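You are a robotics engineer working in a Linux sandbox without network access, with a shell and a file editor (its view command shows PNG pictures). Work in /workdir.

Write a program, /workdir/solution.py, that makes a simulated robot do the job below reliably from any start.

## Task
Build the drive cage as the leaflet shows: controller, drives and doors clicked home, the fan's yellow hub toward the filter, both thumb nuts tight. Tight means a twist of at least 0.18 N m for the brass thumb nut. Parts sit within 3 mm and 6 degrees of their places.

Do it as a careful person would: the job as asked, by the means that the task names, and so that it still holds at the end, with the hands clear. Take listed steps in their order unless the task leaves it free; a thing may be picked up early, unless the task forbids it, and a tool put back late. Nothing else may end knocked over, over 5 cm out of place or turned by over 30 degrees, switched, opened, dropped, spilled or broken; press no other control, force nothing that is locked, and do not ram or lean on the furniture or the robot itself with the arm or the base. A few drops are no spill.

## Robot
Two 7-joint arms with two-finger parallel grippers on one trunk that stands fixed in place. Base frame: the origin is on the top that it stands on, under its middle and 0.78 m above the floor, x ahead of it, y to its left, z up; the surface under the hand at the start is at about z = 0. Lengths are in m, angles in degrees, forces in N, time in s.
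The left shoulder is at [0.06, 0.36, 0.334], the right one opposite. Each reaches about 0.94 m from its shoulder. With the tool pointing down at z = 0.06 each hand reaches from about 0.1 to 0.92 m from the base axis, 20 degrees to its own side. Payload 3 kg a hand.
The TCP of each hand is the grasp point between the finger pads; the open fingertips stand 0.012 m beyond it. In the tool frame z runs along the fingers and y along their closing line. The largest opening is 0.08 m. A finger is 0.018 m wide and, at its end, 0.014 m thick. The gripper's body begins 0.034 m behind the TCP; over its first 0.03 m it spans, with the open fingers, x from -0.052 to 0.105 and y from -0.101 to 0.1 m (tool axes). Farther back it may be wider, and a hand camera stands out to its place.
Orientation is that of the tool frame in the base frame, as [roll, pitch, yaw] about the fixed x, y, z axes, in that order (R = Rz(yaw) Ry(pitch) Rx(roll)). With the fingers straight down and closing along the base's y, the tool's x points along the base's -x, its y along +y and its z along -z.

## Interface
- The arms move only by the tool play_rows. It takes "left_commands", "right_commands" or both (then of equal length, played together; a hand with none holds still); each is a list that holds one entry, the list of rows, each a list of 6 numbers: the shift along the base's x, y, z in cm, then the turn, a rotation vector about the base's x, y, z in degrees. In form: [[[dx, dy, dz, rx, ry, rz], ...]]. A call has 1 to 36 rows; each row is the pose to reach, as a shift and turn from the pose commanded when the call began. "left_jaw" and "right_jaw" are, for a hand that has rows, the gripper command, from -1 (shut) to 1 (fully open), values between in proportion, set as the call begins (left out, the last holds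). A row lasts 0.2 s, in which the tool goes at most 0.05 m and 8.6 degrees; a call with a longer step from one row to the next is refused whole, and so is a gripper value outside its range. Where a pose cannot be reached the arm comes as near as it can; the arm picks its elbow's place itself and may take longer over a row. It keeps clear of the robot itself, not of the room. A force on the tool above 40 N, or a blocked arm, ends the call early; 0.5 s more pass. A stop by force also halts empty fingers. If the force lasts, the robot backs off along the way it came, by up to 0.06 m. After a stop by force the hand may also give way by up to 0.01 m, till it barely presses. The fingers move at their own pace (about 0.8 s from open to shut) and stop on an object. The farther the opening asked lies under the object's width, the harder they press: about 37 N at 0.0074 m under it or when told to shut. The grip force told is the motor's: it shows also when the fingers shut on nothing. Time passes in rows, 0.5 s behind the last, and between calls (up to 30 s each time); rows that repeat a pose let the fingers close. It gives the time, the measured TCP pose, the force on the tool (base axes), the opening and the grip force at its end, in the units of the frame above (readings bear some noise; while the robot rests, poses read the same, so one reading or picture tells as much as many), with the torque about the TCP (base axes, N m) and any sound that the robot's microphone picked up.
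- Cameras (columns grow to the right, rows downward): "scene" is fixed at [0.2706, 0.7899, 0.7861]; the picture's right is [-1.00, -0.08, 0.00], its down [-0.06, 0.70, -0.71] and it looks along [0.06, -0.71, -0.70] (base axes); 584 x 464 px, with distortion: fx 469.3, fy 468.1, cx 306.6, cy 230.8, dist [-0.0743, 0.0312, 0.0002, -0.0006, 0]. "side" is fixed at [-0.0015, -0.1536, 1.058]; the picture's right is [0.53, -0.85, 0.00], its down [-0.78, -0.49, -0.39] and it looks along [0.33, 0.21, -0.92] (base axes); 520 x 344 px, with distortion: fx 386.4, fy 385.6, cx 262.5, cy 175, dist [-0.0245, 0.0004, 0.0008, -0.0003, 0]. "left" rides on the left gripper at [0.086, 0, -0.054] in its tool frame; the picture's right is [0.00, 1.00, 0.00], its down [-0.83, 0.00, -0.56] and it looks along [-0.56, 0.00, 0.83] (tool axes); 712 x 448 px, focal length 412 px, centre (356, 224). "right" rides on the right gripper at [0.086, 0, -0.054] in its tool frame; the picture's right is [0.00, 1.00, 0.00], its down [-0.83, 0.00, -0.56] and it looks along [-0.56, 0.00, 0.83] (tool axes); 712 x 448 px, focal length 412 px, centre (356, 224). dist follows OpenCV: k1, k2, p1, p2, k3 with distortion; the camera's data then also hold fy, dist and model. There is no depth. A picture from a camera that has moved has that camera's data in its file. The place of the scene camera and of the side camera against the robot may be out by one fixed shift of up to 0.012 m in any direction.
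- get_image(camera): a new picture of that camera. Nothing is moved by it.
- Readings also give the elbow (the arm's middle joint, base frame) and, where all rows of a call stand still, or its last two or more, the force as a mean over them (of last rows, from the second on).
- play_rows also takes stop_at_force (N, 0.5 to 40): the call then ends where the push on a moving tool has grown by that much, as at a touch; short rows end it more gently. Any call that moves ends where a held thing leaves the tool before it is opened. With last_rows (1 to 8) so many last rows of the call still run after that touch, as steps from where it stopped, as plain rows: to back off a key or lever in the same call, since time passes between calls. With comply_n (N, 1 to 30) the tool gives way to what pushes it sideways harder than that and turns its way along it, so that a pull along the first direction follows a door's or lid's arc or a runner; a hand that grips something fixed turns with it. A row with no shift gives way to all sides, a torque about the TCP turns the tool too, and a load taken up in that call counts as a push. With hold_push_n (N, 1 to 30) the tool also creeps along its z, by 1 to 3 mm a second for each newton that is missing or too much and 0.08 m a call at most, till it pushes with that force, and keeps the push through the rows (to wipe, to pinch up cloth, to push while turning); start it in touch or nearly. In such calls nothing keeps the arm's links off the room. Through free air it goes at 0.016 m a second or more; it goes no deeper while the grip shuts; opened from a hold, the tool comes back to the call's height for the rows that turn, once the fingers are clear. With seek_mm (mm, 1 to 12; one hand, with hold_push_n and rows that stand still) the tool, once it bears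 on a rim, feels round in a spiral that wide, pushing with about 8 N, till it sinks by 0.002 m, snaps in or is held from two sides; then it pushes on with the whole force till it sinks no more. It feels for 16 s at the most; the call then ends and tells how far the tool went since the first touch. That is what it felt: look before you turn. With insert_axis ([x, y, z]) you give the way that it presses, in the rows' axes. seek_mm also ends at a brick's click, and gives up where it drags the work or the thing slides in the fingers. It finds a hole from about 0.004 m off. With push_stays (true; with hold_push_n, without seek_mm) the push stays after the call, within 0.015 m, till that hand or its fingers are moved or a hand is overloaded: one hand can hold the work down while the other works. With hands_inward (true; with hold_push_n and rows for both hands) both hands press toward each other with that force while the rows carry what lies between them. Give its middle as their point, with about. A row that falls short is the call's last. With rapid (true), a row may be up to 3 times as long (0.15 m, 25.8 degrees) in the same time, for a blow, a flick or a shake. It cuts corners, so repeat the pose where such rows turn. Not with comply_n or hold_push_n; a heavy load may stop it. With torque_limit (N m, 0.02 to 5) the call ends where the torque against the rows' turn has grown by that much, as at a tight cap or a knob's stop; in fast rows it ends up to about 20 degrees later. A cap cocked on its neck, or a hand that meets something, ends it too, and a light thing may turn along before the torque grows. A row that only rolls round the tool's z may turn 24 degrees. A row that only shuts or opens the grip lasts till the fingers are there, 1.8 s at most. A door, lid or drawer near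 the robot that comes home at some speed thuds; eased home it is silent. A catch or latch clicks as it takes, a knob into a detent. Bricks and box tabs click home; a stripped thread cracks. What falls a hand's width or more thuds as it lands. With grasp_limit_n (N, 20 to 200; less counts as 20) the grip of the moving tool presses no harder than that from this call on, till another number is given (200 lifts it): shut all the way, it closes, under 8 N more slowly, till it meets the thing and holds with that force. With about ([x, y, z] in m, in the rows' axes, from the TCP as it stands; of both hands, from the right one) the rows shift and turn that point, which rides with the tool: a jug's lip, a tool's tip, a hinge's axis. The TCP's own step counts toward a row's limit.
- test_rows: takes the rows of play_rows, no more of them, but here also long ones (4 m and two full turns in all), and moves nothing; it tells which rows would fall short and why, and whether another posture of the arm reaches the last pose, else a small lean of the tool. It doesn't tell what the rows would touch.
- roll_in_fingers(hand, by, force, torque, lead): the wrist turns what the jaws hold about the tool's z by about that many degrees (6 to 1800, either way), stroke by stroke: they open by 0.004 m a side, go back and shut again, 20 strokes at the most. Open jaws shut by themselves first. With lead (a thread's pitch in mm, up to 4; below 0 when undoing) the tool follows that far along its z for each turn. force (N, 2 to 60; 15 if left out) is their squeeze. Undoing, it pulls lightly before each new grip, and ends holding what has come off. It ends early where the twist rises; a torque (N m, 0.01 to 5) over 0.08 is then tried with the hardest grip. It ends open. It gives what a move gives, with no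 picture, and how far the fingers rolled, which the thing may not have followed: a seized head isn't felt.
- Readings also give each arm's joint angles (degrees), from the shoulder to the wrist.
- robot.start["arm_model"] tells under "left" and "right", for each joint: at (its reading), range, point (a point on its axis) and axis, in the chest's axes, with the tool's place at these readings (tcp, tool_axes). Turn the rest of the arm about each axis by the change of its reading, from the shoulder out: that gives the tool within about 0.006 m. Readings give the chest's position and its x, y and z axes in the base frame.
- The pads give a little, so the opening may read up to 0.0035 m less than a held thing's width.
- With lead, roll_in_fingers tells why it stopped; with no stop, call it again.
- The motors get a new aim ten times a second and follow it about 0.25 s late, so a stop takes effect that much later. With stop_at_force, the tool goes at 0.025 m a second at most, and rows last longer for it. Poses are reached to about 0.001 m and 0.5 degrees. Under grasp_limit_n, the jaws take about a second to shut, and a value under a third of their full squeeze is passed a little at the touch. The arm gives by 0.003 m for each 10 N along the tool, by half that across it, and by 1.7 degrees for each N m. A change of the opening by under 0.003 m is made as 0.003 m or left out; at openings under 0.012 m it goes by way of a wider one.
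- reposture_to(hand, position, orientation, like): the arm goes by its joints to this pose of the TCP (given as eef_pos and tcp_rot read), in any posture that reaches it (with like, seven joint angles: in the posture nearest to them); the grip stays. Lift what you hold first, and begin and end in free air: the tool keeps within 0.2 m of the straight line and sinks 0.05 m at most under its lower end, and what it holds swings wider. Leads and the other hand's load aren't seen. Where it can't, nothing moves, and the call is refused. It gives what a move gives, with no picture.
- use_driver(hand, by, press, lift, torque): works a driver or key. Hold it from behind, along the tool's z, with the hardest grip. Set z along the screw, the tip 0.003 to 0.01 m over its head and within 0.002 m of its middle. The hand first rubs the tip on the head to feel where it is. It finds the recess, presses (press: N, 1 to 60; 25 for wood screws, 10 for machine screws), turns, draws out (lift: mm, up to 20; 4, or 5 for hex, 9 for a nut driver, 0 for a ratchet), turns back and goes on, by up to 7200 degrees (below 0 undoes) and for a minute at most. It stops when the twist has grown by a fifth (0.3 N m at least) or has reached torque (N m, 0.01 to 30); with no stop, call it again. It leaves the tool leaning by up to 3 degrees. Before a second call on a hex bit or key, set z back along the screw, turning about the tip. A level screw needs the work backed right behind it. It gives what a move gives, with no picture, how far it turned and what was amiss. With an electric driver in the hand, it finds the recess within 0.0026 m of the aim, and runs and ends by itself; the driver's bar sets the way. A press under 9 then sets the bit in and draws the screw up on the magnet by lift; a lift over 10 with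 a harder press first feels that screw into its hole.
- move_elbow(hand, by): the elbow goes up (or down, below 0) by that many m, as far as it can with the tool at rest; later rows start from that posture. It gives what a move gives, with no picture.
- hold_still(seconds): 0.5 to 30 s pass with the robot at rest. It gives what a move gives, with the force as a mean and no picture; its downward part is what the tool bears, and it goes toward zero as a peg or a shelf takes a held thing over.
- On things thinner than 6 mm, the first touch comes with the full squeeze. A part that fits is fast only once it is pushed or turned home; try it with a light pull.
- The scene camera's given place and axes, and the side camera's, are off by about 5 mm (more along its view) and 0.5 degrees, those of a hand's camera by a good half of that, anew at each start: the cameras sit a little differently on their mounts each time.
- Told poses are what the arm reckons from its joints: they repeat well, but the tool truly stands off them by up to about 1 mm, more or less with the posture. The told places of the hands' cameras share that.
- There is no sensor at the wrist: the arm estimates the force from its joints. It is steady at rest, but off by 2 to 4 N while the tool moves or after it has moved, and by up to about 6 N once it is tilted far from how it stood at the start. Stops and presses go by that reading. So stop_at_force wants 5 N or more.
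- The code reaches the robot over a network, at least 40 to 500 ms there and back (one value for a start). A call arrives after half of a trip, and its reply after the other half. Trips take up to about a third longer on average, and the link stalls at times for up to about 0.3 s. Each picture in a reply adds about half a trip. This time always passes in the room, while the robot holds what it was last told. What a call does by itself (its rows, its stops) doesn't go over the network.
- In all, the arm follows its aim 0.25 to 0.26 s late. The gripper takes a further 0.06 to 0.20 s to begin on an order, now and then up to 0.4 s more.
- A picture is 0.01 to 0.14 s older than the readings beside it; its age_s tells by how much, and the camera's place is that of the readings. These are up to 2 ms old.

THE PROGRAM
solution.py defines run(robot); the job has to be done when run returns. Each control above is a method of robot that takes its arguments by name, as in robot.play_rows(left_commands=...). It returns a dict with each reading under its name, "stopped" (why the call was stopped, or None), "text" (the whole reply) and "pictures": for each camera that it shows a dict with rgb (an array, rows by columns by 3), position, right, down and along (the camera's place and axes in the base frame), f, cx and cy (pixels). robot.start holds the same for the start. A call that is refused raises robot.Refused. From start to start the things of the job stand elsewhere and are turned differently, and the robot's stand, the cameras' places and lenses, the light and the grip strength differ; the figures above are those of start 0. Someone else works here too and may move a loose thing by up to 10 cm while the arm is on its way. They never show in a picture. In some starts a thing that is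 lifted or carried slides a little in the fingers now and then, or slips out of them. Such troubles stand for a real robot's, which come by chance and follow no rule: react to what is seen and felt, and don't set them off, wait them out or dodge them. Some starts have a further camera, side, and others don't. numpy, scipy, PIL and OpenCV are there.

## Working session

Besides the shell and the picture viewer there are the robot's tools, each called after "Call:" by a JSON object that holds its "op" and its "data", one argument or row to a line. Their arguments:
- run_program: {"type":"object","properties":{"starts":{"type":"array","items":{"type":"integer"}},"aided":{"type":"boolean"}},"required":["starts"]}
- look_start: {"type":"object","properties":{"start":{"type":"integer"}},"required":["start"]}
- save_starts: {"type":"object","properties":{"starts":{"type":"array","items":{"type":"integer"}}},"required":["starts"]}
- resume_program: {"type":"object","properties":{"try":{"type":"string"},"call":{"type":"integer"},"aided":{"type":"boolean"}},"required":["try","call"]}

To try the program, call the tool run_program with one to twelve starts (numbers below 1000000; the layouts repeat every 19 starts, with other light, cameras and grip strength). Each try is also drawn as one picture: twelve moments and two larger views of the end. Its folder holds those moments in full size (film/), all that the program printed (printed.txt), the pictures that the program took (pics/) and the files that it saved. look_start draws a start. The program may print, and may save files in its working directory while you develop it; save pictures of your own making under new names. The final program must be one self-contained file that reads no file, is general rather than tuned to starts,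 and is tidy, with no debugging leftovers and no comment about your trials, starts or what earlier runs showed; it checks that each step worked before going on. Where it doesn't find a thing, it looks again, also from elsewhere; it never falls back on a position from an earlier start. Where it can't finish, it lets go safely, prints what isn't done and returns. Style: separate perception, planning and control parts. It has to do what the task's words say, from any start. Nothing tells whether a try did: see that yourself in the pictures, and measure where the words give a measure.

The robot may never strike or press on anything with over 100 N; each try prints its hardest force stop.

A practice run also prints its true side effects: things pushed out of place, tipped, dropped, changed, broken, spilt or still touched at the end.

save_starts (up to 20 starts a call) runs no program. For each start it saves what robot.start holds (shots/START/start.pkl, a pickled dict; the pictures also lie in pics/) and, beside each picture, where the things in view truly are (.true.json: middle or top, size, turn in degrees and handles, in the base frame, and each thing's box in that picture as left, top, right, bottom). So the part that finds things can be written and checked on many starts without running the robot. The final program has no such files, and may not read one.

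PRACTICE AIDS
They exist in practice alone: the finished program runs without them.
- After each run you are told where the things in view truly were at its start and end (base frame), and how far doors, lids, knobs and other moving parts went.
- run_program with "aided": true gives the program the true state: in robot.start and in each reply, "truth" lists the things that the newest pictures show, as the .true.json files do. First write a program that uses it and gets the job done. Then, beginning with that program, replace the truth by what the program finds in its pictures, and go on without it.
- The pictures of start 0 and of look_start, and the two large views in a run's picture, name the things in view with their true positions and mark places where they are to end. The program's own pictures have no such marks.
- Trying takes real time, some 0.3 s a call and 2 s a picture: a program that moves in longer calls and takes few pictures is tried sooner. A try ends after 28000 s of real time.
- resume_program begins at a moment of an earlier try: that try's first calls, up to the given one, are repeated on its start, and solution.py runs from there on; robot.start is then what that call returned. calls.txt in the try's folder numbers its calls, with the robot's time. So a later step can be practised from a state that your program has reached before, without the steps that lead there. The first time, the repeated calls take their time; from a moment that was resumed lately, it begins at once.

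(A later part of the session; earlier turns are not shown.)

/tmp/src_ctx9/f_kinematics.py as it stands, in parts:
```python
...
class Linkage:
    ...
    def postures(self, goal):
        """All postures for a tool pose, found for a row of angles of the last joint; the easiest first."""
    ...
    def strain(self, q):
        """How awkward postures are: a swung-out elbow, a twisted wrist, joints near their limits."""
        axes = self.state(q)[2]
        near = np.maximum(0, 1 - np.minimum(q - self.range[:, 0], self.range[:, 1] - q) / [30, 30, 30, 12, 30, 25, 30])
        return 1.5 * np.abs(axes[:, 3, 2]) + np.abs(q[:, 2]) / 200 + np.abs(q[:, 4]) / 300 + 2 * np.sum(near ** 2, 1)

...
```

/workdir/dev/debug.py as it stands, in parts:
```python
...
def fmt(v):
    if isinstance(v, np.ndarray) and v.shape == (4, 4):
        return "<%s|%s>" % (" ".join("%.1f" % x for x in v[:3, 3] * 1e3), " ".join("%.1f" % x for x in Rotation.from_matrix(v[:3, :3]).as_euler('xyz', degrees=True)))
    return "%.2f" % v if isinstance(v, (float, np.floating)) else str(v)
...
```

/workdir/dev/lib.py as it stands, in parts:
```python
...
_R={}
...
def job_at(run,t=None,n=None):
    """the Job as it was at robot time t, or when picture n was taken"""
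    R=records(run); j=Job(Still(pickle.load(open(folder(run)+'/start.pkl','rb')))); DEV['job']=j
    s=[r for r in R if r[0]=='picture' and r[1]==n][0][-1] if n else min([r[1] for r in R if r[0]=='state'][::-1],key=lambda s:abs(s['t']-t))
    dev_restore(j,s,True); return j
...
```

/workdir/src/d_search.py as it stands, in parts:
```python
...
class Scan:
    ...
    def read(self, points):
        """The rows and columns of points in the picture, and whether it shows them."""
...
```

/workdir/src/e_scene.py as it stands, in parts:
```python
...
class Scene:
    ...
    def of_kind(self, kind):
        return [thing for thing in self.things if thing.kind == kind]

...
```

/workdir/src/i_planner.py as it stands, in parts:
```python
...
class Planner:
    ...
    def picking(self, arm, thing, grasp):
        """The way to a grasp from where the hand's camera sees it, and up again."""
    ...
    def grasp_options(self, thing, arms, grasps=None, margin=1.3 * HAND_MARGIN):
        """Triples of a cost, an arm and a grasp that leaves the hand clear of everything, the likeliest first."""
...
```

```bash
cd /workdir && cat src/e_scene.py src/e_view.py; cat dev/t_plan.py dev/lib.py dev/lg.sh dev/rs.sh
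```

```text
# --- What is known of the table.

def hull_boxes(kind):
    """The room that a thing takes up."""
    if kind == "cage":
        walls = [wall for s in (-1, 1) for wall in ((pm(106), (30.8 * s, 40.2 * s), (0, RIM)),
                                                    ((93 * s, 106 * s), pm(40), (0, RIM)))]
        return Boxes.spanning((pm(106), pm(40.2), (0, 100)), (pm(124), pm(52), (0, 13)), *walls, *[
            span for x, y in STUDS for span in (((x - 6.5, x + 6.5), (y - 9, y + 9), (RIM, POST_TOP)),
                                                ((x - 3, x + 3), (y - 3, y + 3), (RIM, STUD_TOP)))])
    if kind == "drive":
        return Boxes.spanning((pm(3.5), pm(35), pm(50)))
    if kind == "leaflet":
        return (Boxes.spanning((pm(212), (-30, 4), (0, 303))).at(shift(y=-0.093) @ turn("x", -28.4) @ turn("z", 180))
                + Boxes.spanning((pm(212), (-40, 100), (0, 90)), (pm(212), (20, 100), (90, 200))))
    return Boxes.around(SHAPES[kind])


HULLS = {kind: hull_boxes(kind) for kind in SHAPES}
MAST = (Boxes.spanning((pm(52), pm(52), (-20, 52)), (pm(53), pm(38), (30, 90)), (pm(25), pm(25), (95, 900)), rounding=15)
        + Boxes.spanning(((-85, 77), pm(28), (78, 116)), rounding=8))


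LEAST_MERIT = 0.16


class Thing:
    """Something on the table. `place` is set once it sits in the cage."""

    def __init__(self, kind, pose, merit=1.0):
        self.kind, self.shape, self.pose, self.merit, self.place = kind, SHAPES[kind], pose, merit, None
        self.facing_known = self.tight = self.hard_to_see = self.inspected = False
        self.tries, self.doubts = [], 0  # the grasps that failed on it, and the troubles since it was picked
        self.set_down = []  # the poses in which it was laid on the table

    def boxes(self):
        return HULLS[self.kind].at(self.pose)


def refine(kind, pose, sights, radii=(6, 3, 2)):
    """Fits the pose of something that rests on the table."""
    if kind in ("cage", "leaflet") or kind.endswith("rest"):
        return fit_pose(SHAPES[kind], pose, sights, (15, 15, 0.3, 0.1, 0.1, 5), radii=(3 * radii[0], 2 * radii[0]) + radii
                        if kind != "cage" else radii)
    lean = 2.5 if kind in ("door", "nut") else 1
    return fit_pose(SHAPES[kind], pose, sights, (6, 6, 3, lean, lean, 6), radii=radii)


def stances_near(kind, pose):
    """The poses close to a given one in which a part is exactly in a stance, on the table or on a rest."""
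    for stance in STANCES[kind]:
        level = pose @ inverse(stance.pose)
        base = min(stance.bases, key=lambda height: abs(pose[2, 3] - stance.pose[2, 3] - height))
        if tilt_of(level) < (30 if kind == "door" else 15) and abs(pose[2, 3] - stance.pose[2, 3] - base) < 12 * MM:
            mark = carry(level, stance.mark) - carry(turn("z", heading(level)), stance.mark)
            yield stance.placed(*mark[:2], base, heading(level))


def stays(kind, pose):
    """Whether a part that is let go in a pose keeps it."""
    return any(gap_between(pose, exact)[1] < 3 for exact in stances_near(kind, pose))


def settle(kind, pose, sights, radii):
    """The best fit of a loose part near a pose. One that has it exactly in a stance is preferred."""
    def exact(near):
        return max((fit_pose(SHAPES[kind], start, sights, (5, 5, 0.1, 0.2, 0.2, 5), radii)
                    for start in stances_near(kind, near)), key=lambda fit: fit.support, default=None)

    best, allowance = exact(pose), 0.1 if kind in ("door", "nut") else 0.2
    if best and best.support > 0.8:
        return best
    free = refine(kind, pose, sights, radii)
    best = max(filter(None, (best, exact(free.pose))), key=lambda fit: fit.support, default=None)
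    return best if best and best.support > free.support - allowance else free


def table_extent(scans, middle, limits):
    """The x and y ranges of the table around a point of it: as far as the scans show its grey."""
    axes = [np.arange(low, high, 0.005) for low, high in limits]
    x, y = np.meshgrid(*axes, indexing="ij")
    grey, gold, known = np.zeros(x.shape), np.zeros(x.shape), np.zeros(x.shape, bool)
    for scan in scans:
        at, seen = scan.read(np.stack([x, y, np.zeros(x.shape)], -1))
        grey = np.maximum(grey, seen * scan.tint(at, TINTS.index("table")))
        gold, known = np.maximum(gold, seen * scan.tint(at, TINTS.index("gold"))), known | seen
    extent = []
    for axis, band in ((0, np.abs(y - middle[1]) < 0.4), (1, np.abs(x - middle[0]) < 0.25)):
        count = (known & band).sum(1 - axis)
        fence = (axis == 1) & ((gold * band).sum(1 - axis) > 0.18 * count)
        off = (count > 20) & (((grey * band).sum(1 - axis) < 0.35 * count) | fence)
        edges, (low, high) = axes[axis][off], limits[axis]
        extent.append((edges[edges < middle[axis] - 0.2].max(initial=low) + 0.025,
                       edges[edges > middle[axis] + 0.2].min(initial=high) - 0.025))
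    return extent


def clutter(scans, extent, known):
    """Points of the table that no scan shows bare, and that the room of the known things doesn't account for."""
    x, y = np.meshgrid(*[np.arange(low, high, 0.005) for low, high in extent], indexing="ij")
    points, bare = np.stack([x, y, np.zeros(x.shape)], -1), np.zeros(x.shape)
    for scan in scans:
        at, seen = scan.read(points)
        bare = np.maximum(bare, seen * scan.tint(at, TINTS.index("table")))
    points = points[::3, ::3][ndimage.binary_opening(bare < 0.3, np.ones((3, 3)))[::3, ::3]]
    return points[Boxes.dots(points).clearances(known) > 0.02]


def sights_of(point, scans):
    """The sights of the few nearest scans that show a point."""
    showing = [scan.sight for scan in scans if scan.sight.picture.shows(
        scan.sight.picture.project(carry(scan.to_camera, point)), -20)]
    return sorted(showing, key=lambda sight: np.linalg.norm(sight.camera[:3, 3] - point))[:6] or [scans[0].sight]


def find(kind, scans, region, occupied, count=1):
    """The best matches for a kind of thing in a region, each as (merit, pose). None lies in `occupied` room."""
    base, shape, candidates = 0.0 if kind in ("cage", "leaflet") else 0.008, SHAPES[kind], []
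    more = {"fan": 20, "filter": 8}.get(kind, 3)  # these have no telling colour
    for index, stance in enumerate(STANCES[kind]):
        usual = index == 0 or kind == "door"
        candidates += [(score * (1.0 if usual else 0.85), pose)
                       for score, pose in stance.search(scans, region, base, occupied, count + (more if usual else 1))
                       if HULLS[kind].at(pose).clearance(occupied) > -5 * MM]
    fitted, found = [], []
    for score, pose in sorted(candidates, key=lambda c: -c[0])[:4 + more + 5 * count]:
        sights = sights_of(carry(pose, shape.centre), scans)
        fit = refine(kind, pose, sights)
        if 0.3 < fit.support < 0.7 and shape.radius < 0.1:
            fit = max([fit] + [refine(kind, swivelled(pose, yaw), sights) for yaw in (-8, 8)], key=lambda f: f.support)
        fitted.append((score * fit.support * fit.count / (fit.count + 0.12 * len(shape.points)), fit.pose))
    for merit, pose in sorted(fitted, key=lambda c: -c[0]):
        if len(found) < count and merit > LEAST_MERIT and HULLS[kind].at(pose).clearance(occupied) > -3 * MM:
            found.append((merit, pose))
            occupied = occupied + HULLS[kind].grown(6 if kind == "drive" else 0).at(pose)
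    return found


def rivals_of(thing):
    """The poses in which a plate has much the same outline and look, but is the wrong way round."""
    lying, middle = int(tilt_of(thing.pose) > 45), shift(x=thing.shape.solids[0].centre[0])
    axes = {"controller": "z" + "xy" * lying, "drive": "y" * lying, "fan": "z"}.get(thing.kind, "")
    return [thing.pose @ middle @ turn(axis, 180) @ inverse(middle) for axis in axes]


def colour_evidence(shape, pose, rival, sights):
    """How many pixels speak for a pose by their hue, and how many for its rival."""
    def chroma(rgb):
        level = rgb.mean(1, keepdims=True)
        return (rgb - level) / (level + 8)

    votes = []
    for sight in sights:
        picture = sight.picture
        corners = picture.project(carry(inverse(sight.camera) @ pose, shape.corners))
        low, high = (np.clip(c, 0, picture.size).astype(int) for c in (corners.min(0), corners.max(0)))
        pixels = np.stack(np.meshgrid(np.arange(low[0], high[0], 2), np.arange(low[1], high[1], 2)), -1).reshape(-1, 2)
        (_, body, _, ours), (_, rival_body, _, theirs) = (sight.render([(shape, p)] + sight.others, pixels)
                                                          for p in (pose, rival))
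        rgb = picture.rgb[pixels[:, 1], pixels[:, 0]]
        ours, theirs, seen = chroma(ours), chroma(theirs), chroma(rgb)
        glare = (rgb.mean(1) > 120) & (np.linalg.norm(seen, axis=1) < 0.4)
        telling = (body == 0) & (rival_body == 0) & (np.linalg.norm(ours - theirs, axis=1) > 0.4) & ~glare
        votes += list(np.sum((seen - 0.4 * (ours + theirs)) * (ours - theirs), 1)[telling] > 0)
    return sum(votes), len(votes) - sum(votes)


class Scene:
    """The things on the table, as far as they have been seen."""

    def __init__(self):
        self.things, self.lost = [], []
        self.extent = ((-0.05, 0.85), (-0.72, 0.75))
        self.surveyed, self.clutter = False, np.zeros((0, 3))

    def of_kind(self, kind):
        return [thing for thing in self.things if thing.kind == kind]

    @property
    def cage(self):
        return self.of_kind("cage")[0]

    def parts(self):
        return [thing for thing in self.things if thing.kind not in ("cage", "leaflet") and not thing.kind.endswith("rest")]

    def next_to(self, things):
        """The other loose parts that lie close to some things."""
        room = sum((thing.boxes() for thing in things), NO_BOXES)
        return [t for t in self.parts() if t not in things and t.place is None and not t.boxes().clears(room, 0.04)]

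    def occupant(self, place):
        return next((thing for thing in self.things if thing.place is place), None)

    def lose(self, thing):
        self.things.remove(thing)
        self.lost.append(thing)

    def landing(self, thing):
        """Where a thing would be if it came straight down: on the cage, or just over the table."""
        on_cage = not Boxes.dots(np.r_[thing.pose[:2, 3], 0.05][None]).clears(self.cage.boxes())
        return shift(z=min(0.0, (RIM if on_cage else 12) * MM - thing.boxes().bottom())) @ thing.pose

    def solid_room(self, without=()):
        """The room that no other part can be in."""
        return sum((t.boxes() for t in self.things if t not in without and not t.kind.endswith("rest")), MAST.grown(-10))

    def boxes(self, without=()):
        """All that an arm must keep clear of. What lies beyond the table's edges is unknown, and so is the
        table itself before it has been surveyed."""
        (_, far), (right, left) = np.array(self.extent) / MM
        right = min(right - 150, -560) if self.surveyed else -560
        room = Boxes.spanning((pm(2000), pm(2000), (-200, -0.6 if self.surveyed else 170)),
                              (pm(2000), (right - 500, right), pm(2000)), (pm(2000), (left + 150, 2000), (0, 200)),
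                              ((far + 60, 2000), pm(2000), (0, 500)), ((-2000, -300), pm(2000), pm(2000)))
        if not self.of_kind("leaflet"):
            room = room + Boxes.spanning(((520, 1000), pm(2000), (0, 270)))
        return sum((thing.boxes() for thing in self.things if thing not in without), room + MAST)


class Vision:
    """Keeps the scene up to date from pictures."""

    def __init__(self, scene):
        self.scene = scene
        self.mounts, self.told, self.greys, self.fingers = {}, {}, {}, {}

    def sight(self, picture, without=()):
        bodies = [(thing.shape, thing.pose) for thing in self.scene.things if thing not in without]
        return Sight(picture, picture.tool @ self.mounts[picture.hand], bodies + picture.hands)

    def scans(self, pictures, without=()):
        scans = [Scan(self.sight(picture, without), self.scene.extent) for picture in pictures]
        for thing in self.scene.things:
            if thing not in without:
                self.explain(scans, thing)
        return scans

    @staticmethod
    def explain(scans, thing):
        if not thing.kind.endswith("rest"):
            for scan in scans:
                scan.explain(thing.shape, thing.pose)

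    def learn_camera(self, hand, told, pictures):
        """Takes a camera's colour cast from raw pictures of the table, and its place on the hand from the fingers,
        which alone stay sharp in the mean of the pictures."""
        self.greys[hand] = np.median([table_colour(picture.rgb) for picture in pictures], axis=0)
        for picture in pictures:
            picture.balance(self.greys[hand])
        self.told[hand], self.fingers[hand] = told, copy.copy(pictures[0])
        self.fingers[hand].rgb = np.mean([picture.rgb for picture in pictures], axis=0)
        self.mounts[hand] = find_mount(told, self.fingers[hand])

    def calibrate(self, pictures):
        """Refines the cameras' places and the cage's from pictures of the cage from different sides."""
        cage, poses = self.scene.cage, []
        for hand in self.mounts:
            sights = [self.sight(picture, [cage]) for picture in pictures if picture.hand == hand]
            self.mounts[hand], pose = fit_mount(self.mounts[hand], self.told[hand], self.fingers[hand], sights, cage.pose,
                                                (6, 4, 3, 2, 2))
            log("mount", hand, inverse(self.told[hand]) @ self.mounts[hand], "cage", pose)  #D
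            poses.append(pose)
        cage.pose = blend(*poses, [0.5])[0]

    def discover(self, scans, kind, count, region=None):
        """Adds up to `count` things of a kind to the scene; returns them."""
        found = []
        while len(found) < count:
            matches = find(kind, scans, region or self.scene.extent, self.scene.solid_room(), count - len(found))
            for merit, pose in matches:
                if merit > 0.7 * matches[0][0]:
                    found.append(Thing(kind, pose, merit))
                    if rivals_of(found[-1]):
                        self.faces_right_way(found[-1], [scan.sight.picture for scan in scans])
                    self.scene.things.append(found[-1])
                    self.explain(scans, found[-1])
                    for scan in scans:
                        scan.sight.others.append((found[-1].shape, found[-1].pose))
            if not matches:
                break
        return found

    def polish(self, thing, pictures):
        """Fits a thing again once its neighbours are known; its merit becomes how well the pictures bear it out."""
        fit = settle(thing.kind, thing.pose, [self.sight(picture, [thing]) for picture in pictures], (4, 2, 2))
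        thing.pose, thing.merit = fit.pose, fit.support * min(1.0, fit.count / (0.4 * len(thing.shape.points)))

    def find_rests(self, pictures):
        """Adds the rests that the parts stand on."""
        for kind, (name, (x, y)) in RESTS.items():
            if self.of_use(kind) and not self.scene.of_kind(name):
                pose, sights = self.scene.of_kind(kind)[0].pose, [self.sight(picture) for picture in pictures]
                fit = max((refine(name, shift(*pose[:2, 3]) @ turn("z", heading(pose) + flip) @ shift(x * MM, y * MM), sights)
                           for flip in (0, 180)), key=lambda f: f.support)
                if fit.support > 0.4:
                    self.scene.things.append(Thing(name, fit.pose, fit.support))

    def of_use(self, kind):
        return any(thing.place is None for thing in self.scene.of_kind(kind))

    def track(self, thing, pictures):
        """Fits a loose thing anew in close pictures. Returns whether it is still there."""
        sights = [self.sight(picture, [thing]) for picture in pictures]
        fit = settle(thing.kind, thing.pose, sights, (8, 4, 3, 2))
        for dx, dy, yaw in ((0, 0, 0), (4, 0, 0), (-4, 0, 0), (0, 4, 0), (0, -4, 0), (0, 0, 8), (0, 0, -8)):
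            if fit.support < 0.7:
                other = settle(thing.kind, shift(dx * MM, dy * MM) @ swivelled(thing.pose, yaw), sights, (14, 8, 4, 3, 2))
                fit = other if other.support > fit.support + 0.08 else fit
        log("track", thing.kind, fit.support, fit.count, inverse(thing.pose) @ fit.pose)  #D
        distance, angle = gap_between(thing.pose, fit.pose)
        gone = len(fit.outlines[-1].ids) > 20 and Fit(fit.pose, fit.outlines[-1:]).support < 0.2
        if gone or fit.support < (0.42 if distance < 4 * MM and angle < 5 else 0.62) or fit.count < 25:
            return False
        thing.pose, thing.merit = fit.pose, fit.support
        return True

    def strays(self, pictures, without=()):
        return [Strays(self.sight(picture, without), self.scene.extent) for picture in pictures]

    def find_fallen(self, kind, pictures, guess, known=None):
        """A part that lies anyhow near a guessed pose in close pictures, or None. It may be the `known` one."""
        scans = self.strays(pictures, [known])
        fit = locate(kind, scans, guess, self.scene.solid_room([known]))
        log("fallen", kind, guess, fit and (fit.support, fit.count, fit.merit), fit and fit.pose)  #D
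        if fit is None or fit.support < 0.6 or fit.count < 50:
            return None
        exact = settle(kind, fit.pose, [scan.sight for scan in scans], (4, 2, 2))
        return Thing(kind, (exact if exact.support > fit.support - 0.07 else fit).pose, fit.support)

    def faces_right_way(self, thing, pictures, surely=True):
        """Settles which way round a plate is: by a clear lead, or else by any. Returns False where the pictures don't
        tell."""
        sights = [self.sight(picture, [thing]) for picture in pictures]
        lead, factor = (25, 2.5) if surely else (10, 1.2)
        for _ in range(3):
            votes = [(*colour_evidence(thing.shape, thing.pose, rival, sights), rival) for rival in rivals_of(thing)]
            log("facing", thing.kind, [vote[:2] for vote in votes])  #D
            better = [(contra - pro, rival) for pro, contra, rival in votes if contra > lead + factor * pro]
            if not better:
                return all(pro > lead + factor * contra for pro, contra, _ in votes)
            thing.pose = settle(thing.kind, max(better, key=lambda option: option[0])[1], sights, (4, 2, 2)).pose
        return False

    def anchored(self, picture, without=()):
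        """A sight whose camera pose is corrected by where the cage shows in it."""
        cage = self.scene.cage
        fit = fit_pose(CAGE, cage.pose, [self.sight(picture, [cage])], (0.6, 0.6, 0.6, 0.12, 0.12, 0.12), (4, 2))
        sight = self.sight(picture, without)
        if fit.count > 40:
            sight.camera = cage.pose @ inverse(fit.pose) @ sight.camera
        log(" anchor", picture.hand, fit.support, fit.count, inverse(cage.pose) @ fit.pose)  #D
        return sight

    def rise_in_place(self, thing, pictures):
        """How far over its seat the pictures show a part in its place; None if they don't show it there."""
        sights, best = [self.anchored(picture, [thing]) for picture in pictures], None
        for sight in sights:
            sight.others.append((CAGE_DEPTHS, self.scene.cage.pose))
        for rise in np.arange(0, thing.place.entry + 0.004, 0.006):
            fit = fit_pose(thing.shape, shift(z=rise) @ thing.pose, sights, (1, 1, 4, 1, 1.5, 1), (8, 4, 2))
            if fit.count > 40 and fit.support > (best.support + 0.03 if best else 0.62):
                best = fit
                if fit.support > 0.8:
                    break
        log(" check", best and (best.support, best.count), best and inverse(thing.pose) @ best.pose)  #D
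        return best and best.pose[2, 3] - thing.pose[2, 3]

    @staticmethod
    def held_pose(thing, tool, sights, anew):
        """The fit of a held part. With `anew` it may have slid between the pads, or turned far about them."""
        axes = tool[:3, :3]
        fit = fit_pose(thing.shape, thing.pose, sights, (1, 0.5, 1, 0.5, 1.2, 0.5), (4, 2, 2), axes)
        pivot = tool @ shift(*np.clip(pinched(thing.kind, inverse(tool) @ thing.pose), -0.008, 0.008))
        guesses = [(0, 0, 0, 10), (0, 0, -4, 6), (0, 0, 4, 6), *itertools.product((0, -8, 8), (0, 8, 16), (0, -12, 12), [20]),
                   *[(0, dz, side * angle, 16) for angle in range(24, 91, 13) for side in (-1, 1) for dz in (0, 4)]]
        for rank, (dx, dz, angle, radius) in enumerate(guesses if anew else []):
            if fit.support > (0.9 if rank < 3 else 0.7):
                break
            guess = pivot @ shift(dx * MM, 0, dz * MM) @ turn("y", angle) @ inverse(pivot) @ thing.pose
            other = fit_pose(thing.shape, guess, sights, (5, 0.7, 5, 0.8, 8, 0.8), (radius, radius // 2, 3, 2), axes)
            if other.support > fit.support + 0.04 and other.count > 0.5 * fit.count:
                fit = other
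        return fit
# t_plan.py RUN:time:kind ...   next_pick in a recorded state
exec(open('/workdir/dev/lib.py').read())
import signal, collections
class Late(Exception): pass
def late(*a): raise Late()
signal.signal(signal.SIGALRM,late)
for arg in sys.argv[1:]:
    run,t,kind=arg.split(':'); j=job_at(run,t=float(t)); _R.clear(); P=j.planner
    place=next(p for p in j.places[j.done:] if p.kind==kind and not j.scene.occupant(p)); loose=[t for t in j.scene.of_kind(kind) if t.place is None]
    print(arg,*[fmt(t.pose)+' opts %d rough %d;'%(len(P.grasp_options(t,j.arms)),len(P.grasp_options(t,j.arms,rough_grasps(t)))) for t in loose])
    n=collections.Counter()
    for name in ('solve','picking','setting_down','effort_from','placing'):
        def wrap(f,name):
            def g(*a,**k):
                r=f(*a,**k); n[name]+=1; n[name+'+']+=bool(r is not None and r is not np.inf); return r
            return g
        setattr(P,name,wrap(getattr(P,name),name))
    t0=time.time(); signal.alarm(int(os.environ.get('TO',40)))
    try:
        plan=P.next_pick(loose,place,None); signal.alarm(0)
        r=plan and '%s %s %s cost %.1f'%(plan[2].arm.hand,plan[1].family,fmt(plan[0].pose@plan[1].hold),plan[2].cost)
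        if not plan: w=P.dragging(loose[0]); r='DRAG %s %s -> %s'%(w.arm.hand,fmt(w.poses[1]),fmt(w.poses[2])) if w else 'no drag'
    except Late: r='LATE'
    print('   ->',r,'%.0f s'%(time.time()-t0),' '.join('%s %d/%d'%(k,n[k+'+'],n[k]) for k in n if k[-1]!='+'))
import glob, pickle, json, sys, os, time, tempfile
for _f in sorted(glob.glob('/workdir/src/*.py')): exec(compile(open(_f).read(), _f, 'exec'), globals())
_cwd=os.getcwd(); os.chdir(tempfile.mkdtemp()); exec(compile(open('/workdir/dev/debug.py').read(),'debug','exec'),globals()); os.chdir(_cwd)
DEV['log']=sys.stdout
def log_before(): pass
class Still:
    class Refused(Exception): pass
    def __init__(s,start): s.start=start
def folder(run): return sorted(glob.glob('/workdir/runs/%s*'%run))[0]
_R={}
def records(run):
    if run not in _R: _R[run]=dev_records(folder(run))
    return _R[run]
def job_at(run,t=None,n=None):
    """the Job as it was at robot time t, or when picture n was taken"""
    R=records(run); j=Job(Still(pickle.load(open(folder(run)+'/start.pkl','rb')))); DEV['job']=j
    s=[r for r in R if r[0]=='picture' and r[1]==n][0][-1] if n else min([r[1] for r in R if r[0]=='state'][::-1],key=lambda s:abs(s['t']-t))
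    dev_restore(j,s,True); return j
def picture(run,n,greys=None):
    R=records(run); _,_,d,hand,tool,gap,robot,truth,s=[r for r in R if r[0]=='picture' and r[1]==n][0]
    o=s['arms'][1-HANDS.index(hand)]; d=dict(d,rgb=cv2.imdecode(d['png'],1))
    p=Picture(d,hand,tool,gap,[(fingers_shape(gap),tool),(fingers_shape(o['gap']),o['tool']),(PALM_SHAPE,o['tool'])],robot); p.truth=truth; p.n=n
    if greys is None: greys=[r for r in R if r[0]=='picture'][-1][-1]['greys']
    if greys: p.balance(greys[hand])
    return p
def upright(im): return cv2.rotate(im,cv2.ROTATE_180)
def to8(rgb,gamma=1.4): return np.ascontiguousarray((255*np.clip(rgb/255,0,1)**(1/gamma)).astype(np.uint8)[...,::-1])
def plain(p,s=.7):
    im=cv2.resize(upright(to8(p.rgb)),None,fx=s,fy=s,interpolation=cv2.INTER_AREA); cv2.putText(im,'%d %s'%(p.n,p.hand),(4,14),0,.45,(0,255,255)); return im
def show(outlines,poses,s=2,crop=True,pad=20):
    o=outlines[0]; im=cv2.resize(to8(o.sight.picture.rgb,1.5),None,fx=s,fy=s,interpolation=cv2.INTER_CUBIC); al=[]
    for o,T in zip(outlines,poses):
        px=o.pixels(T); m=o.matched(T); al.append(px)
        for u,g in zip((px+.5)*s-.5,m): cv2.circle(im,tuple(np.round(u*8).astype(int)),8,(0,255,255) if g else (255,0,255),-1,cv2.LINE_AA,3)
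    al=np.vstack(al)
    if crop and len(al):
        lo=np.maximum((al.min(0)-pad)*s,0).astype(int); hi=((al.max(0)+pad)*s).astype(int); im=im[lo[1]:hi[1],lo[0]:hi[0]]
    return upright(im)
def crop(p,sight,point,half=60,s=3):
    u=p.project(carry(inverse(sight.camera),point)); x,y=np.clip(u,half,p.size-half).astype(int)
    im=upright(cv2.resize(to8(p.rgb[y-half:y+half,x-half:x+half],1.5),None,fx=s,fy=s,interpolation=cv2.INTER_CUBIC)); cv2.putText(im,'%d %s'%(p.n,p.hand),(4,14),0,.45,(0,255,255)); return im
def sheet(ims,out='/workdir/v/a.png',width=1500):
    rows=[];cur=[];w=0
    for i in ims:
        if w+i.shape[1]>width and cur: rows.append(cur);cur=[];w=0
        cur.append(i[:,:width]);w+=i.shape[1]
    rows.append(cur); R=[]; width=max(sum(i.shape[1] for i in r) for r in rows)
    for r in rows:
        H=max(i.shape[0] for i in r); x=np.hstack([cv2.copyMakeBorder(i,0,H-i.shape[0],0,0,0) for i in r]); R.append(cv2.copyMakeBorder(x,0,0,0,width-x.shape[1],0))
    if os.path.exists(out): os.remove(out)
    cv2.imwrite(out,np.vstack(R))
def draw_boxes(im,B,proj,col=(0,255,255)):
    sg=np.array(list(itertools.product((-1,1),repeat=3)))
    for c,A,h in zip(B.centres,B.axes,B.halves):
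        X=c+(sg*h)@A.T
        for i in range(8):
            for j in range(i):
                if np.abs(sg[i]-sg[j]).sum()==2:
                    u,ok=proj(X[i]+np.linspace(0,1,8)[:,None]*(X[j]-X[i])); u=u[ok]
                    if len(u)>1: cv2.polylines(im,[np.round(u).astype(np.int32)],False,col,1,cv2.LINE_AA)
def ortho_sheet(sc,things,res=.0025):
    x,y=np.meshgrid(np.arange(.9,-.08,-res),np.arange(.8,-.7,-res),indexing='ij'); X=np.stack([x,y,0*x],-1); im=np.zeros(x.shape+(3,),np.uint8); best=np.full(x.shape,9.)
    for s in sc:
        p=s.sight.picture; l=carry(s.to_camera,X); px=p.project(l); at,seen=s.read(X); ok=p.shows(px)&(s.reach[at]>0); d=np.linalg.norm(X[...,:2]-s.sight.camera[:2,3],axis=-1); m=ok&(d<best); best[m]=d[m]
        im[m]=np.clip(p.rgb[at][m]*1.3,0,255)[:,::-1]
    for t in things:
        c=carry(t.pose,t.shape.corners); u=np.c_[(.8-c[:,1])/res,(.9-c[:,0])/res].astype(np.int32); cv2.polylines(im,[cv2.convexHull(u)],True,(255,0,255),1); cv2.putText(im,'%s%.2f'%(t.kind[:2],t.merit),tuple(int(w) for w in u.min(0)),0,.38,(0,255,255))
    return im

def match_truth(things,truth):
    out=[]; seen=[]
    for t in truth:
        if t['name'] in TRUE_NAMES.values() and not any(o['name']==t['name'] and np.allclose(o['centre'],t['centre'],atol=.003) for o in seen): seen.append(t)
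    left=list(seen)
    for th in things:
        if th.kind not in TRUE_NAMES: continue
        c=[t for t in left if t['name']==TRUE_NAMES[th.kind] and np.linalg.norm(th.pose[:3,3]-t['centre'])<.008]
        if c: left.remove(c[0]); out.append('%s%.2f'%(th.kind[:2],th.merit))
        else: out.append('FALSE-%s%.2f(%d,%d,%d|%d)'%(th.kind,th.merit,*(th.pose[:3,3]*1e3),tilt_of(th.pose)))
    return ' '.join(out+['MISS-%s(%d,%d,%d|%d)'%(t['name'].split()[-1],*(np.array(t['centre'])*1e3),t['tilt']) for t in left])
def survey_state(run):
    """job after calibration, with the survey's pictures"""
    R=records(run); P=[r for r in R if r[0]=='picture']
    lines=open(folder(run)+'/log.txt').read().split('mount left')[0]; n=lines.count('    pic ')
    j=job_at(run,n=n); ps=[picture(run,i+1,j.vision.greys) for i in range(n)]
    for a in j.arms:
        own=[p for p in ps[:8] if p.hand==a.hand][:4]
        j.vision.told[a.hand]=a.mount; f=j.vision.fingers[a.hand]=copy.copy(own[0]); f.rgb=np.mean([p.rgb for p in own],axis=0)
    k=lines.split('extent')[0].count('    pic ')
    j.vision.calibrate(ps[k:]); _R.clear()
    return j,ps
#!/bin/bash
# lg.sh RUN [from-time] [to-time]: condensed log
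grep -v -E "    pic| swing|anchor" /workdir/runs/$1*/log.txt | awk -v a=${2:-0} -v b=${3:-99999} '{t=substr($1,2)+0; if($1 !~ /^\[/ || (t>=a && t<=b)) print}' | cut -c1-${W:-170}
#!/bin/bash
# rs.sh RUN TIME: prepare a resume; prints the calls near that time
d=$(basename /workdir/runs/$1*); echo $d > /workdir/dev/resume.txt; python3 /workdir/dev/build.py $3; echo $d; awk -v t=$2 '$2>t-3 && $2<t+3' /workdir/runs/$d/calls.txt
```

```bash
cd /workdir && W=150 dev/lg.sh 039_start39 1150 1480 | grep -v tumbled | head -70; ls runs/039_start39/ runs/039_start39/film | head -40
```

```text
[1219 805]    ! roll_in_fingers  {'fingers rolled': 900.0, 'strokes': 7} [ 0.1 -0.7  1.1] [-1.   0.9  1.5]
[1219 805]  roll  None <311.9 279.3 163.1|180.0 -0.2 -135.6>
[1281 831]    ! roll_in_fingers the twist at the wrist rose to the torque asked for {'fingers rolled': 759.0, 'strokes': 7} [ 0.3 -0.3  1.3] [ 0.   1.
[1281 831]  roll  the twist at the wrist rose to the torque asked for <312.5 279.9 160.6|-179.9 -0.9 -125.8>
[1285 832]    ! play_rows stopped in row 4 (right hand): the torque grew by the amount asked; the commanded pose is now the measured one  [ 0.3 -0.4  
[1289 835]  check (0.8896513664717931, 60) <0.1 0.2 0.3|-0.4 -0.4 0.4>
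[1289 835]       truth nut err [ 0.2 -0.2 -0.2] yaw -9.0 tilt 0
[1289 835] === fill nut 100.00
[1324 914] track nut 0.99 107 <0.2 -0.3 0.1|-0.0 0.0 2.6>
[1324 914]       truth nut err [-0.7  0.1 -0.5] yaw 66.0 tilt 0
[1324 914] TROUBLE no hand can take it as it lies
[1324 914] === fill nut 100.00
[1328 986] drag nut right <135.4 -233.1 28.1|-180.0 -45.0 -120.0> <143.2 -188.8 28.1|-180.0 -45.0 -120.0>
[1371 992]    ! play_rows stopped in row 10 (right hand): FORCE (line)  [ 0.5 -0.4  1.3] [1.5 0.8 2.5]
[1374 993]    ! play_rows stopped in row 6 (right hand): FORCE (line)  [ 0.8 -0.5  1.4] [-2.9 -0.2  9. ]
[1374 993]  dragged <137.6 -222.0 27.9|-179.7 -45.5 -120.3> [-2.9 -0.2  9. ]
[1382 997] found nut 0.80 <137.3 -219.1 6.9|1.3 2.2 15.5>
[1382 997] track nut 0.97 102 <0.1 -0.1 -0.4|-1.5 -2.0 6.8>
[1382 997]       truth nut err [-0.6 -0.2 -0.5] yaw 65.0 tilt 0
[1416 1086] track nut 1.00 106 <0.4 -0.0 -0.0|0.0 0.0 4.3>
[1416 1086]       truth nut err [-0.2 -0.1 -0.5] yaw 65.0 tilt 0
[1416 1086] TROUBLE no hand can take it as it lies
[1416 1086] === fill nut 100.00
[1419 1157] drag nut left <136.2 -221.8 28.0|180.0 25.0 60.0> <128.3 -177.5 28.0|180.0 25.0 60.0>
[1469 1165]    ! play_rows stopped in row 10 (left hand): FORCE (line)  [1.4 0.3 0.8] [-1.6  1.5  1.4]
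[1473 1166]  dragged <128.4 -178.0 25.5|180.0 24.9 60.1> [ 0.  -0.7 -0.3]
runs/039_start39/:
calls.txt
film
film.png
log.txt
pics
printed.txt
record.pkl
solution.py
start.pkl

runs/039_start39/film:
00_0s.png
01_58s.png
02_145s.png
03_233s.png
04_360s.png
05_554s.png
06_855s.png
07_1054s.png
08_1359s.png
09_1756s.png
10_2173s.png
11_2635s.png
```

```bash
cd /workdir && cat dev/debug.py | head -120; cat src/f_kinematics.py | sed -n 1,108p
```

```text
import pickle, time, os, glob, traceback
import warnings; warnings.filterwarnings("ignore", message="Gimbal")
np.set_printoptions(precision=2, suppress=True, linewidth=170)
DEV = dict(t=0.0, truth=[], log=open('log.txt', 'w'), rec=open('record.pkl', 'wb'), n=0, t0=time.time())
TRUE_NAMES = {'controller': 'controller board', 'drive': 'slim drive', 'fan': 'cage fan', 'filter': 'dust filter', 'door': 'bay door', 'bar': 'lock bar', 'nut': 'brass thumb nut'}
def fmt(v):
    if isinstance(v, np.ndarray) and v.shape == (4, 4):
        return "<%s|%s>" % (" ".join("%.1f" % x for x in v[:3, 3] * 1e3), " ".join("%.1f" % x for x in Rotation.from_matrix(v[:3, :3]).as_euler('xyz', degrees=True)))
    return "%.2f" % v if isinstance(v, (float, np.floating)) else str(v)
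def log(*a):
    print("[%.0f %.0f]" % (DEV['t'], time.time() - DEV['t0']), *map(fmt, a), file=DEV['log'], flush=True)
def dev_state():
    j = DEV['job']; th = j.scene.things
    def g(x): return None if x is None else dict(x.__dict__)
    return dict(t=DEV['t'], things=[(t.kind, t.pose, t.merit, None if t.place is None else j.places.index(t.place), {k: v for k, v in t.__dict__.items() if isinstance(v, (bool, int, float)) and k != 'merit'}) for t in th],
                extent=j.scene.extent, clutter=j.scene.clutter, surveyed=j.scene.surveyed, mounts=j.vision.mounts, greys=j.vision.greys, done=j.done, clicks=j.motion.clicks,
                job={k: v for k, v in j.__dict__.items() if isinstance(v, (bool, int, float, dict)) }, lost=[(t.kind, t.pose) for t in j.scene.lost],
                arms=[dict(aim=a.aim, tool=a.tool, q=a.q, gap=a.gap, mount=a.mount, load=th.index(a.load) if a.load in th else None, grasp=g(a.grasp)) for a in j.arms])
def dev_restore(j, s, readings=False):
    j.scene.things = []
    for kind, pose, merit, place, more in s['things']:
        t = Thing(kind, pose, merit); t.place = None if place is None else j.places[place]; t.__dict__.update({k: v for k, v in more.items() if k != "set_down"}); j.scene.things.append(t)
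    j.scene.extent, j.scene.surveyed, j.vision.mounts, j.vision.greys, j.done, j.motion.clicks = s['extent'], s['surveyed'], s['mounts'], s['greys'], s['done'], s['clicks']
    j.scene.clutter = s.get('clutter', np.zeros((0, 3))); j.__dict__.update(s['job']); j.scene.lost = [Thing(*t) for t in s.get('lost', [])]
    for a, d in zip(j.arms, s['arms']):
        a.aim, a.mount = d['aim'], d['mount']
        if readings: a.tool, a.q, a.gap = d['tool'], d['q'], d['gap']
        if d['load'] is not None:
            a.load = j.scene.things[d['load']]; a.grasp = Grasp(None, 0, 0); a.grasp.__dict__.update(d['grasp'])
def dev_records(folder):
    out = []
    with open(folder + '/record.pkl', 'rb') as f:
        while True:
            try: out.append(pickle.load(f))
            except (EOFError, pickle.UnpicklingError): return out
def log_before():
    pickle.dump(('state', dev_state()), DEV['rec']); DEV['rec'].flush()
def log_reply(control, reply):
    DEV['t'] = reply['t']; DEV['reply'] = reply
    head = reply['text'][:reply['text'].index('t: ')].strip()
    extra = {k: v for k, v in reply.items() if k not in DEV['keys'] and k != 'truth' and 'joints allow' not in k and 'mean force' not in k and 'stopped in' not in k and 'stops so far' not in k and 'stopped (' not in k}
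    if head or extra or reply['stopped']:
        log('   !', control, (head or reply['stopped'] or '').replace("; the commanded pose now lies on the row's line, as far along as the tool got", ' (line)').replace('the force on the tool changed by as much as was asked', 'FORCE'), extra or '', *[a.force for a in DEV['job'].arms])
def log_picture(reply, picture):
    data = reply['pictures'][picture.hand]; DEV['truth'] = reply.get('truth', []); DEV['n'] += 1
    small = {k: v for k, v in data.items() if k != 'rgb'}; small['png'] = cv2.imencode('.png', np.asarray(data['rgb'], np.uint8))[1]
    picture.n = DEV['n']; log('    pic', DEV['n'], picture.hand)
    pickle.dump(('picture', DEV['n'], small, picture.hand, picture.tool, picture.gap, picture.robot, DEV['truth'], dev_state()), DEV['rec']); DEV['rec'].flush()
    DEV.setdefault('seen', []).append(DEV['truth'])
def nearest_truth(thing, truth):
    c = [t for t in truth if t['name'] == TRUE_NAMES.get(thing.kind)]
    if not c: return ''
    t = min(c, key=lambda t: np.linalg.norm(np.array(t['centre']) - thing.pose[:3, 3]))
    return "err %s yaw %s tilt %s" % (np.round((thing.pose[:3, 3] - t['centre']) * 1e3, 1), t['yaw'], t['tilt'])
def log_truth(thing):
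    if DEV['truth']: log('      truth', thing.kind, nearest_truth(thing, DEV['truth']))

def log_scene(s):
    truth = [t for ts in DEV.get('seen', []) for t in ts]
    for t in s.scene.things: log('   ', t.kind, t.merit, t.pose, nearest_truth(t, truth))
def log_begin(job, robot):
    DEV['job'] = job; DEV['keys'] = set(robot.start) | {'arm_model'}; DEV['t'] = robot.start['t']
    if robot.start['t'] > 0.01:
        states = [r[1] for r in dev_records('/workdir/runs/' + open('/workdir/dev/resume.txt').read().strip()) if r[0] == 'state']
        s = min(states, key=lambda s: abs(s['t'] - robot.start['t'])); log('resumed at', s['t'], robot.start['t'])
        dev_restore(job, s)
real_run = run
def run(robot):
    if robot.start['t'] > 0.01:
        first = pickle.load(open('/workdir/runs/' + open('/workdir/dev/resume.txt').read().strip() + '/start.pkl', 'rb'))
        robot.start['arm_model'] = first['arm_model']; robot.start['pictures'] = first['pictures']
    pickle.dump({k: v for k, v in robot.start.items()}, open('start.pkl', 'wb'))
    try: real_run(robot)
    except SystemExit: log_before()
    except Exception: log(traceback.format_exc()); print(traceback.format_exc()[-900:])
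    print('real time %.0f s, robot %.0f s, %d pictures' % (time.time() - DEV['t0'], DEV['t'], DEV['n']))


# ======================================================================================
# Planning
# ======================================================================================

DOWN = frame((0, 0, 0), np.diag([-1.0, 1.0, -1.0]))  # the tool pointing down, its camera toward the robot


class Linkage:
    """The kinematics of one arm. Joint angles are in degrees, and all methods take many postures at once."""

    def __init__(self, model, chest):
        self.zero, self.range = np.array(model["at"], float), np.array(model["range"], float)
        self.points = carry(chest, model["point"])
        self.axes = unit(model["axis"]) @ chest[:3, :3].T
        self.tool = chest @ frame(model["tcp"], Rotation.from_matrix(np.array(model["tool_axes"]).T).as_matrix())
        self.cross = np.cross(np.eye(3)[None], self.axes[:, None])
        self.shoulder = self.points[0]

    def links(self, q):
        """How each link has moved from where it is in the model: rotations and shifts."""
        angles = np.radians(np.atleast_2d(q) - self.zero)[..., None, None]
        turns = np.eye(3) + np.sin(angles) * self.cross + (1 - np.cos(angles)) * (self.cross @ self.cross)
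        shifts = self.points - np.einsum("njab,jb->nja", turns, self.points)
        for j in range(1, 7):
            shifts[:, j] = shifts[:, j - 1] + np.einsum("nab,nb->na", turns[:, j - 1], shifts[:, j])
            turns[:, j] = turns[:, j - 1] @ turns[:, j]
        return turns, shifts

    def state(self, q):
        """Tool poses, and the points and directions of the joints' axes."""
        turns, shifts = self.links(q)
        tools = np.tile(np.eye(4), (len(turns), 1, 1))
        tools[:, :3, :3] = turns[:, 6] @ self.tool[:3, :3]
        tools[:, :3, 3] = turns[:, 6] @ self.tool[:3, 3] + shifts[:, 6]
        return tools, np.einsum("njab,jb->nja", turns, self.points) + shifts, np.einsum("njab,jb->nja", turns, self.axes)

    def follow(self, q, poses):
        """The paths that the arm takes along tool poses from each first posture, by least change. Those on which
        it falls short or comes near a limit are left out."""
        paths = np.atleast_2d(q)[:, None].astype(float)
        for goal in poses:
            q = paths[:, -1]
            for _ in range(5):
                tools, points, axes = self.state(q)
                turns = np.cross(tools[:, :3, :3], goal[:3, :3], axisa=1, axisb=0).sum(1) / 2
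                errors = np.c_[goal[:3, 3] - tools[:, :3, 3], turns][..., None]
                if np.abs(errors).max(initial=0) < 5e-4:
                    break
                rates = np.concatenate([np.cross(axes, tools[:, None, :3, 3] - points), axes], 2)
                q = q + np.degrees(rates @ np.linalg.solve(rates.transpose(0, 2, 1) @ rates + 1e-5 * np.eye(6), errors))[..., 0]
            good = (np.abs(errors).max((1, 2)) < 2e-3) & (self.leeway(q) > 3) & (np.abs(q - paths[:, -1]).max(1) < 35)
            paths = np.concatenate([paths, q[:, None]], 1)[good]
        return paths

    def postures(self, goal):
        """All postures for a tool pose, found for a row of angles of the last joint; the easiest first."""
        shoulder, elbow, wrist = self.points[0], self.points[3], self.points[4]
        last = np.radians(np.arange(self.range[6, 0] + 6, self.range[6, 1] - 5, 4.0) - self.zero[6])
        moved = goal @ inverse(self.tool)
        undo = self.spin(6, -last)
        sixth = moved[:3, :3] @ undo
        centre = carry(moved, self.points[6] + undo @ (wrist - self.points[6]))
        upper, fore = (v - self.axes[3] * (v @ self.axes[3]) for v in (shoulder - elbow, wrist - elbow))
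        cosine = (upper @ upper + fore @ fore - np.sum((centre - shoulder) ** 2, 1)) / (
            2 * np.linalg.norm(upper) * np.linalg.norm(fore))
        folded = self.angle_about(3, fore, upper)
        bend = folded - np.sign(folded) * np.arccos(np.clip(cosine, -1, 1))
        seen_from_wrist = np.einsum("nba,nb->na", sixth, shoulder - centre)
        seen_from_forearm = elbow - wrist + self.spin(3, -bend) @ (shoulder - elbow)
        found = []
        for wrist_side, shoulder_side in itertools.product((-1, 1), repeat=2):
            q5, q6, wrist_fits = self.two_turns(4, 5, seen_from_wrist, seen_from_forearm, wrist_side)
            third = sixth @ self.spin(5, -q6) @ self.spin(4, -q5) @ self.spin(3, -bend)
            q1, q2, _ = self.two_turns(0, 1, np.tile(self.axes[2], (len(last), 1)), third @ self.axes[2], shoulder_side)
            rest = self.spin(1, -q2) @ self.spin(0, -q1) @ third
            q3 = self.angle_about(2, self.axes[3], rest @ self.axes[3])
            q = self.zero + np.degrees(np.c_[q1, q2, q3, bend, q5, q6, last])
            q = (q - self.range.mean(1) + 180) % 360 - 180 + self.range.mean(1)
            found.append(q[wrist_fits & (np.abs(cosine) < 1) & (self.leeway(q) > 4)])
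        found = np.vstack(found)
        return found[np.argsort(self.strain(found))] if len(found) else found

    def spin(self, joint, angles):
        angles, cross = angles[:, None, None], self.cross[joint]
        return np.eye(3) + np.sin(angles) * cross + (1 - np.cos(angles)) * (cross @ cross)

    def angle_about(self, joint, a, b):
        axis = self.axes[joint]
        return np.arctan2(np.cross(a, b) @ axis, np.sum(a * b, -1) - (a @ axis) * (b @ axis))

    def two_turns(self, outer, inner, a, b, side):
        """The angles of two joints at right angles that turn the vectors a into b."""
        u, v = self.axes[outer], self.axes[inner]
        rest = np.sum(a * a, 1) - (b @ u) ** 2 - (a @ v) ** 2
        between = np.outer(b @ u, u) + np.outer(a @ v, v) + side * np.outer(np.sqrt(np.abs(rest)), np.cross(u, v))
        return self.angle_about(outer, between, b), self.angle_about(inner, a, between), rest > 0

    def strain(self, q):
        """How awkward postures are: a swung-out elbow, a twisted wrist, joints near their limits."""
        axes = self.state(q)[2]
        near = np.maximum(0, 1 - np.minimum(q - self.range[:, 0], self.range[:, 1] - q) / [30, 30, 30, 12, 30, 25, 30])
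        return 1.5 * np.abs(axes[:, 3, 2]) + np.abs(q[:, 2]) / 200 + np.abs(q[:, 4]) / 300 + 2 * np.sum(near ** 2, 1)

    def leeway(self, q):
        """Degrees from the nearest joint limit."""
        return np.minimum(q - self.range[:, 0], self.range[:, 1] - q).min(-1)
```

```bash
cd /workdir && python3 - <<'E'
import cv2,glob
f=sorted(glob.glob('runs/039_start39/film/*.png'))
ims=[cv2.imread(x) for x in (f[0],f[8])]
print(ims[0].shape)
import numpy as np
cv2.imwrite('v/a.png',np.hstack(ims))
E
cat > /tmp/t1.py <<'E'
exec(open('/workdir/dev/lib.py').read())
j=job_at('039_start39',t=1300); _R.clear(); P=j.planner
for t in j.scene.things: print(t.kind,fmt(t.pose),t.place is not None)
print([a.linkage.shoulder for a in j.arms], j.scene.extent)
nut=[t for t in j.scene.of_kind('nut') if t.place is None][0]
room=P.room()
for c,arm,g in P.grasp_options(nut,j.arms):
    tool=nut.pose@g.hold
    qs=arm.linkage.postures(tool)
    gaps=arm.body.gaps(qs[:,None],P.room([nut]),0.02)[:,0] if len(qs) else []
    print(arm.hand,g.family,fmt(tool),len(qs),len(qs) and np.round(arm.linkage.strain(qs).min(),2), len(qs) and np.round(max(gaps)*1e3,1), bool(P.picking(arm,nut,g)))
E
OMP_NUM_THREADS=1 python3 /tmp/t1.py
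```

```text
(400, 640, 3)
cage <290.0 179.8 -0.5|-0.0 -0.0 -90.1> False
leaflet <649.6 274.6 0.1|-0.0 0.0 -91.4> False
bar <312.1 179.8 139.3|0.0 0.0 89.9> True
door <290.1 205.9 136.2|-0.0 -0.0 -90.1> True
door <290.1 229.9 136.2|-0.0 -0.0 -90.1> True
door <290.0 157.9 136.3|-0.0 -0.0 -90.1> True
door <290.1 181.9 136.2|-0.0 -0.0 -90.1> True
filter <290.0 99.9 83.6|-0.0 -0.0 -90.1> True
drive <290.1 205.9 69.5|-0.0 -0.0 -90.1> True
drive <290.0 181.9 69.5|-0.0 -0.0 -90.1> True
drive <290.1 229.9 69.5|-0.0 -0.0 -90.1> True
drive <290.0 157.9 69.6|-0.0 -0.0 -90.1> True
fan <290.0 127.9 96.6|-0.0 -0.0 -90.1> True
nut <312.2 279.8 149.8|-0.0 -0.0 -90.1> True
nut <134.1 -234.6 6.4|0.0 0.0 -4.0> False
controller <290.1 252.7 74.5|-0.0 -0.0 -90.1> True
drive rest <315.7 499.6 -0.4|-0.0 0.1 -106.1> False
fan rest <279.6 -101.1 -0.9|0.0 -0.0 -91.9> False
bar rest <389.8 -104.8 -1.2|-0.0 0.0 -90.0> False
[array([0.06, 0.36, 0.33]), array([ 0.06, -0.36,  0.33])] [(np.float64(-0.025), np.float64(0.7749999999999995)), (np.float64(-0.4049999999999997), np.float64(0.6350000000000012))]
```

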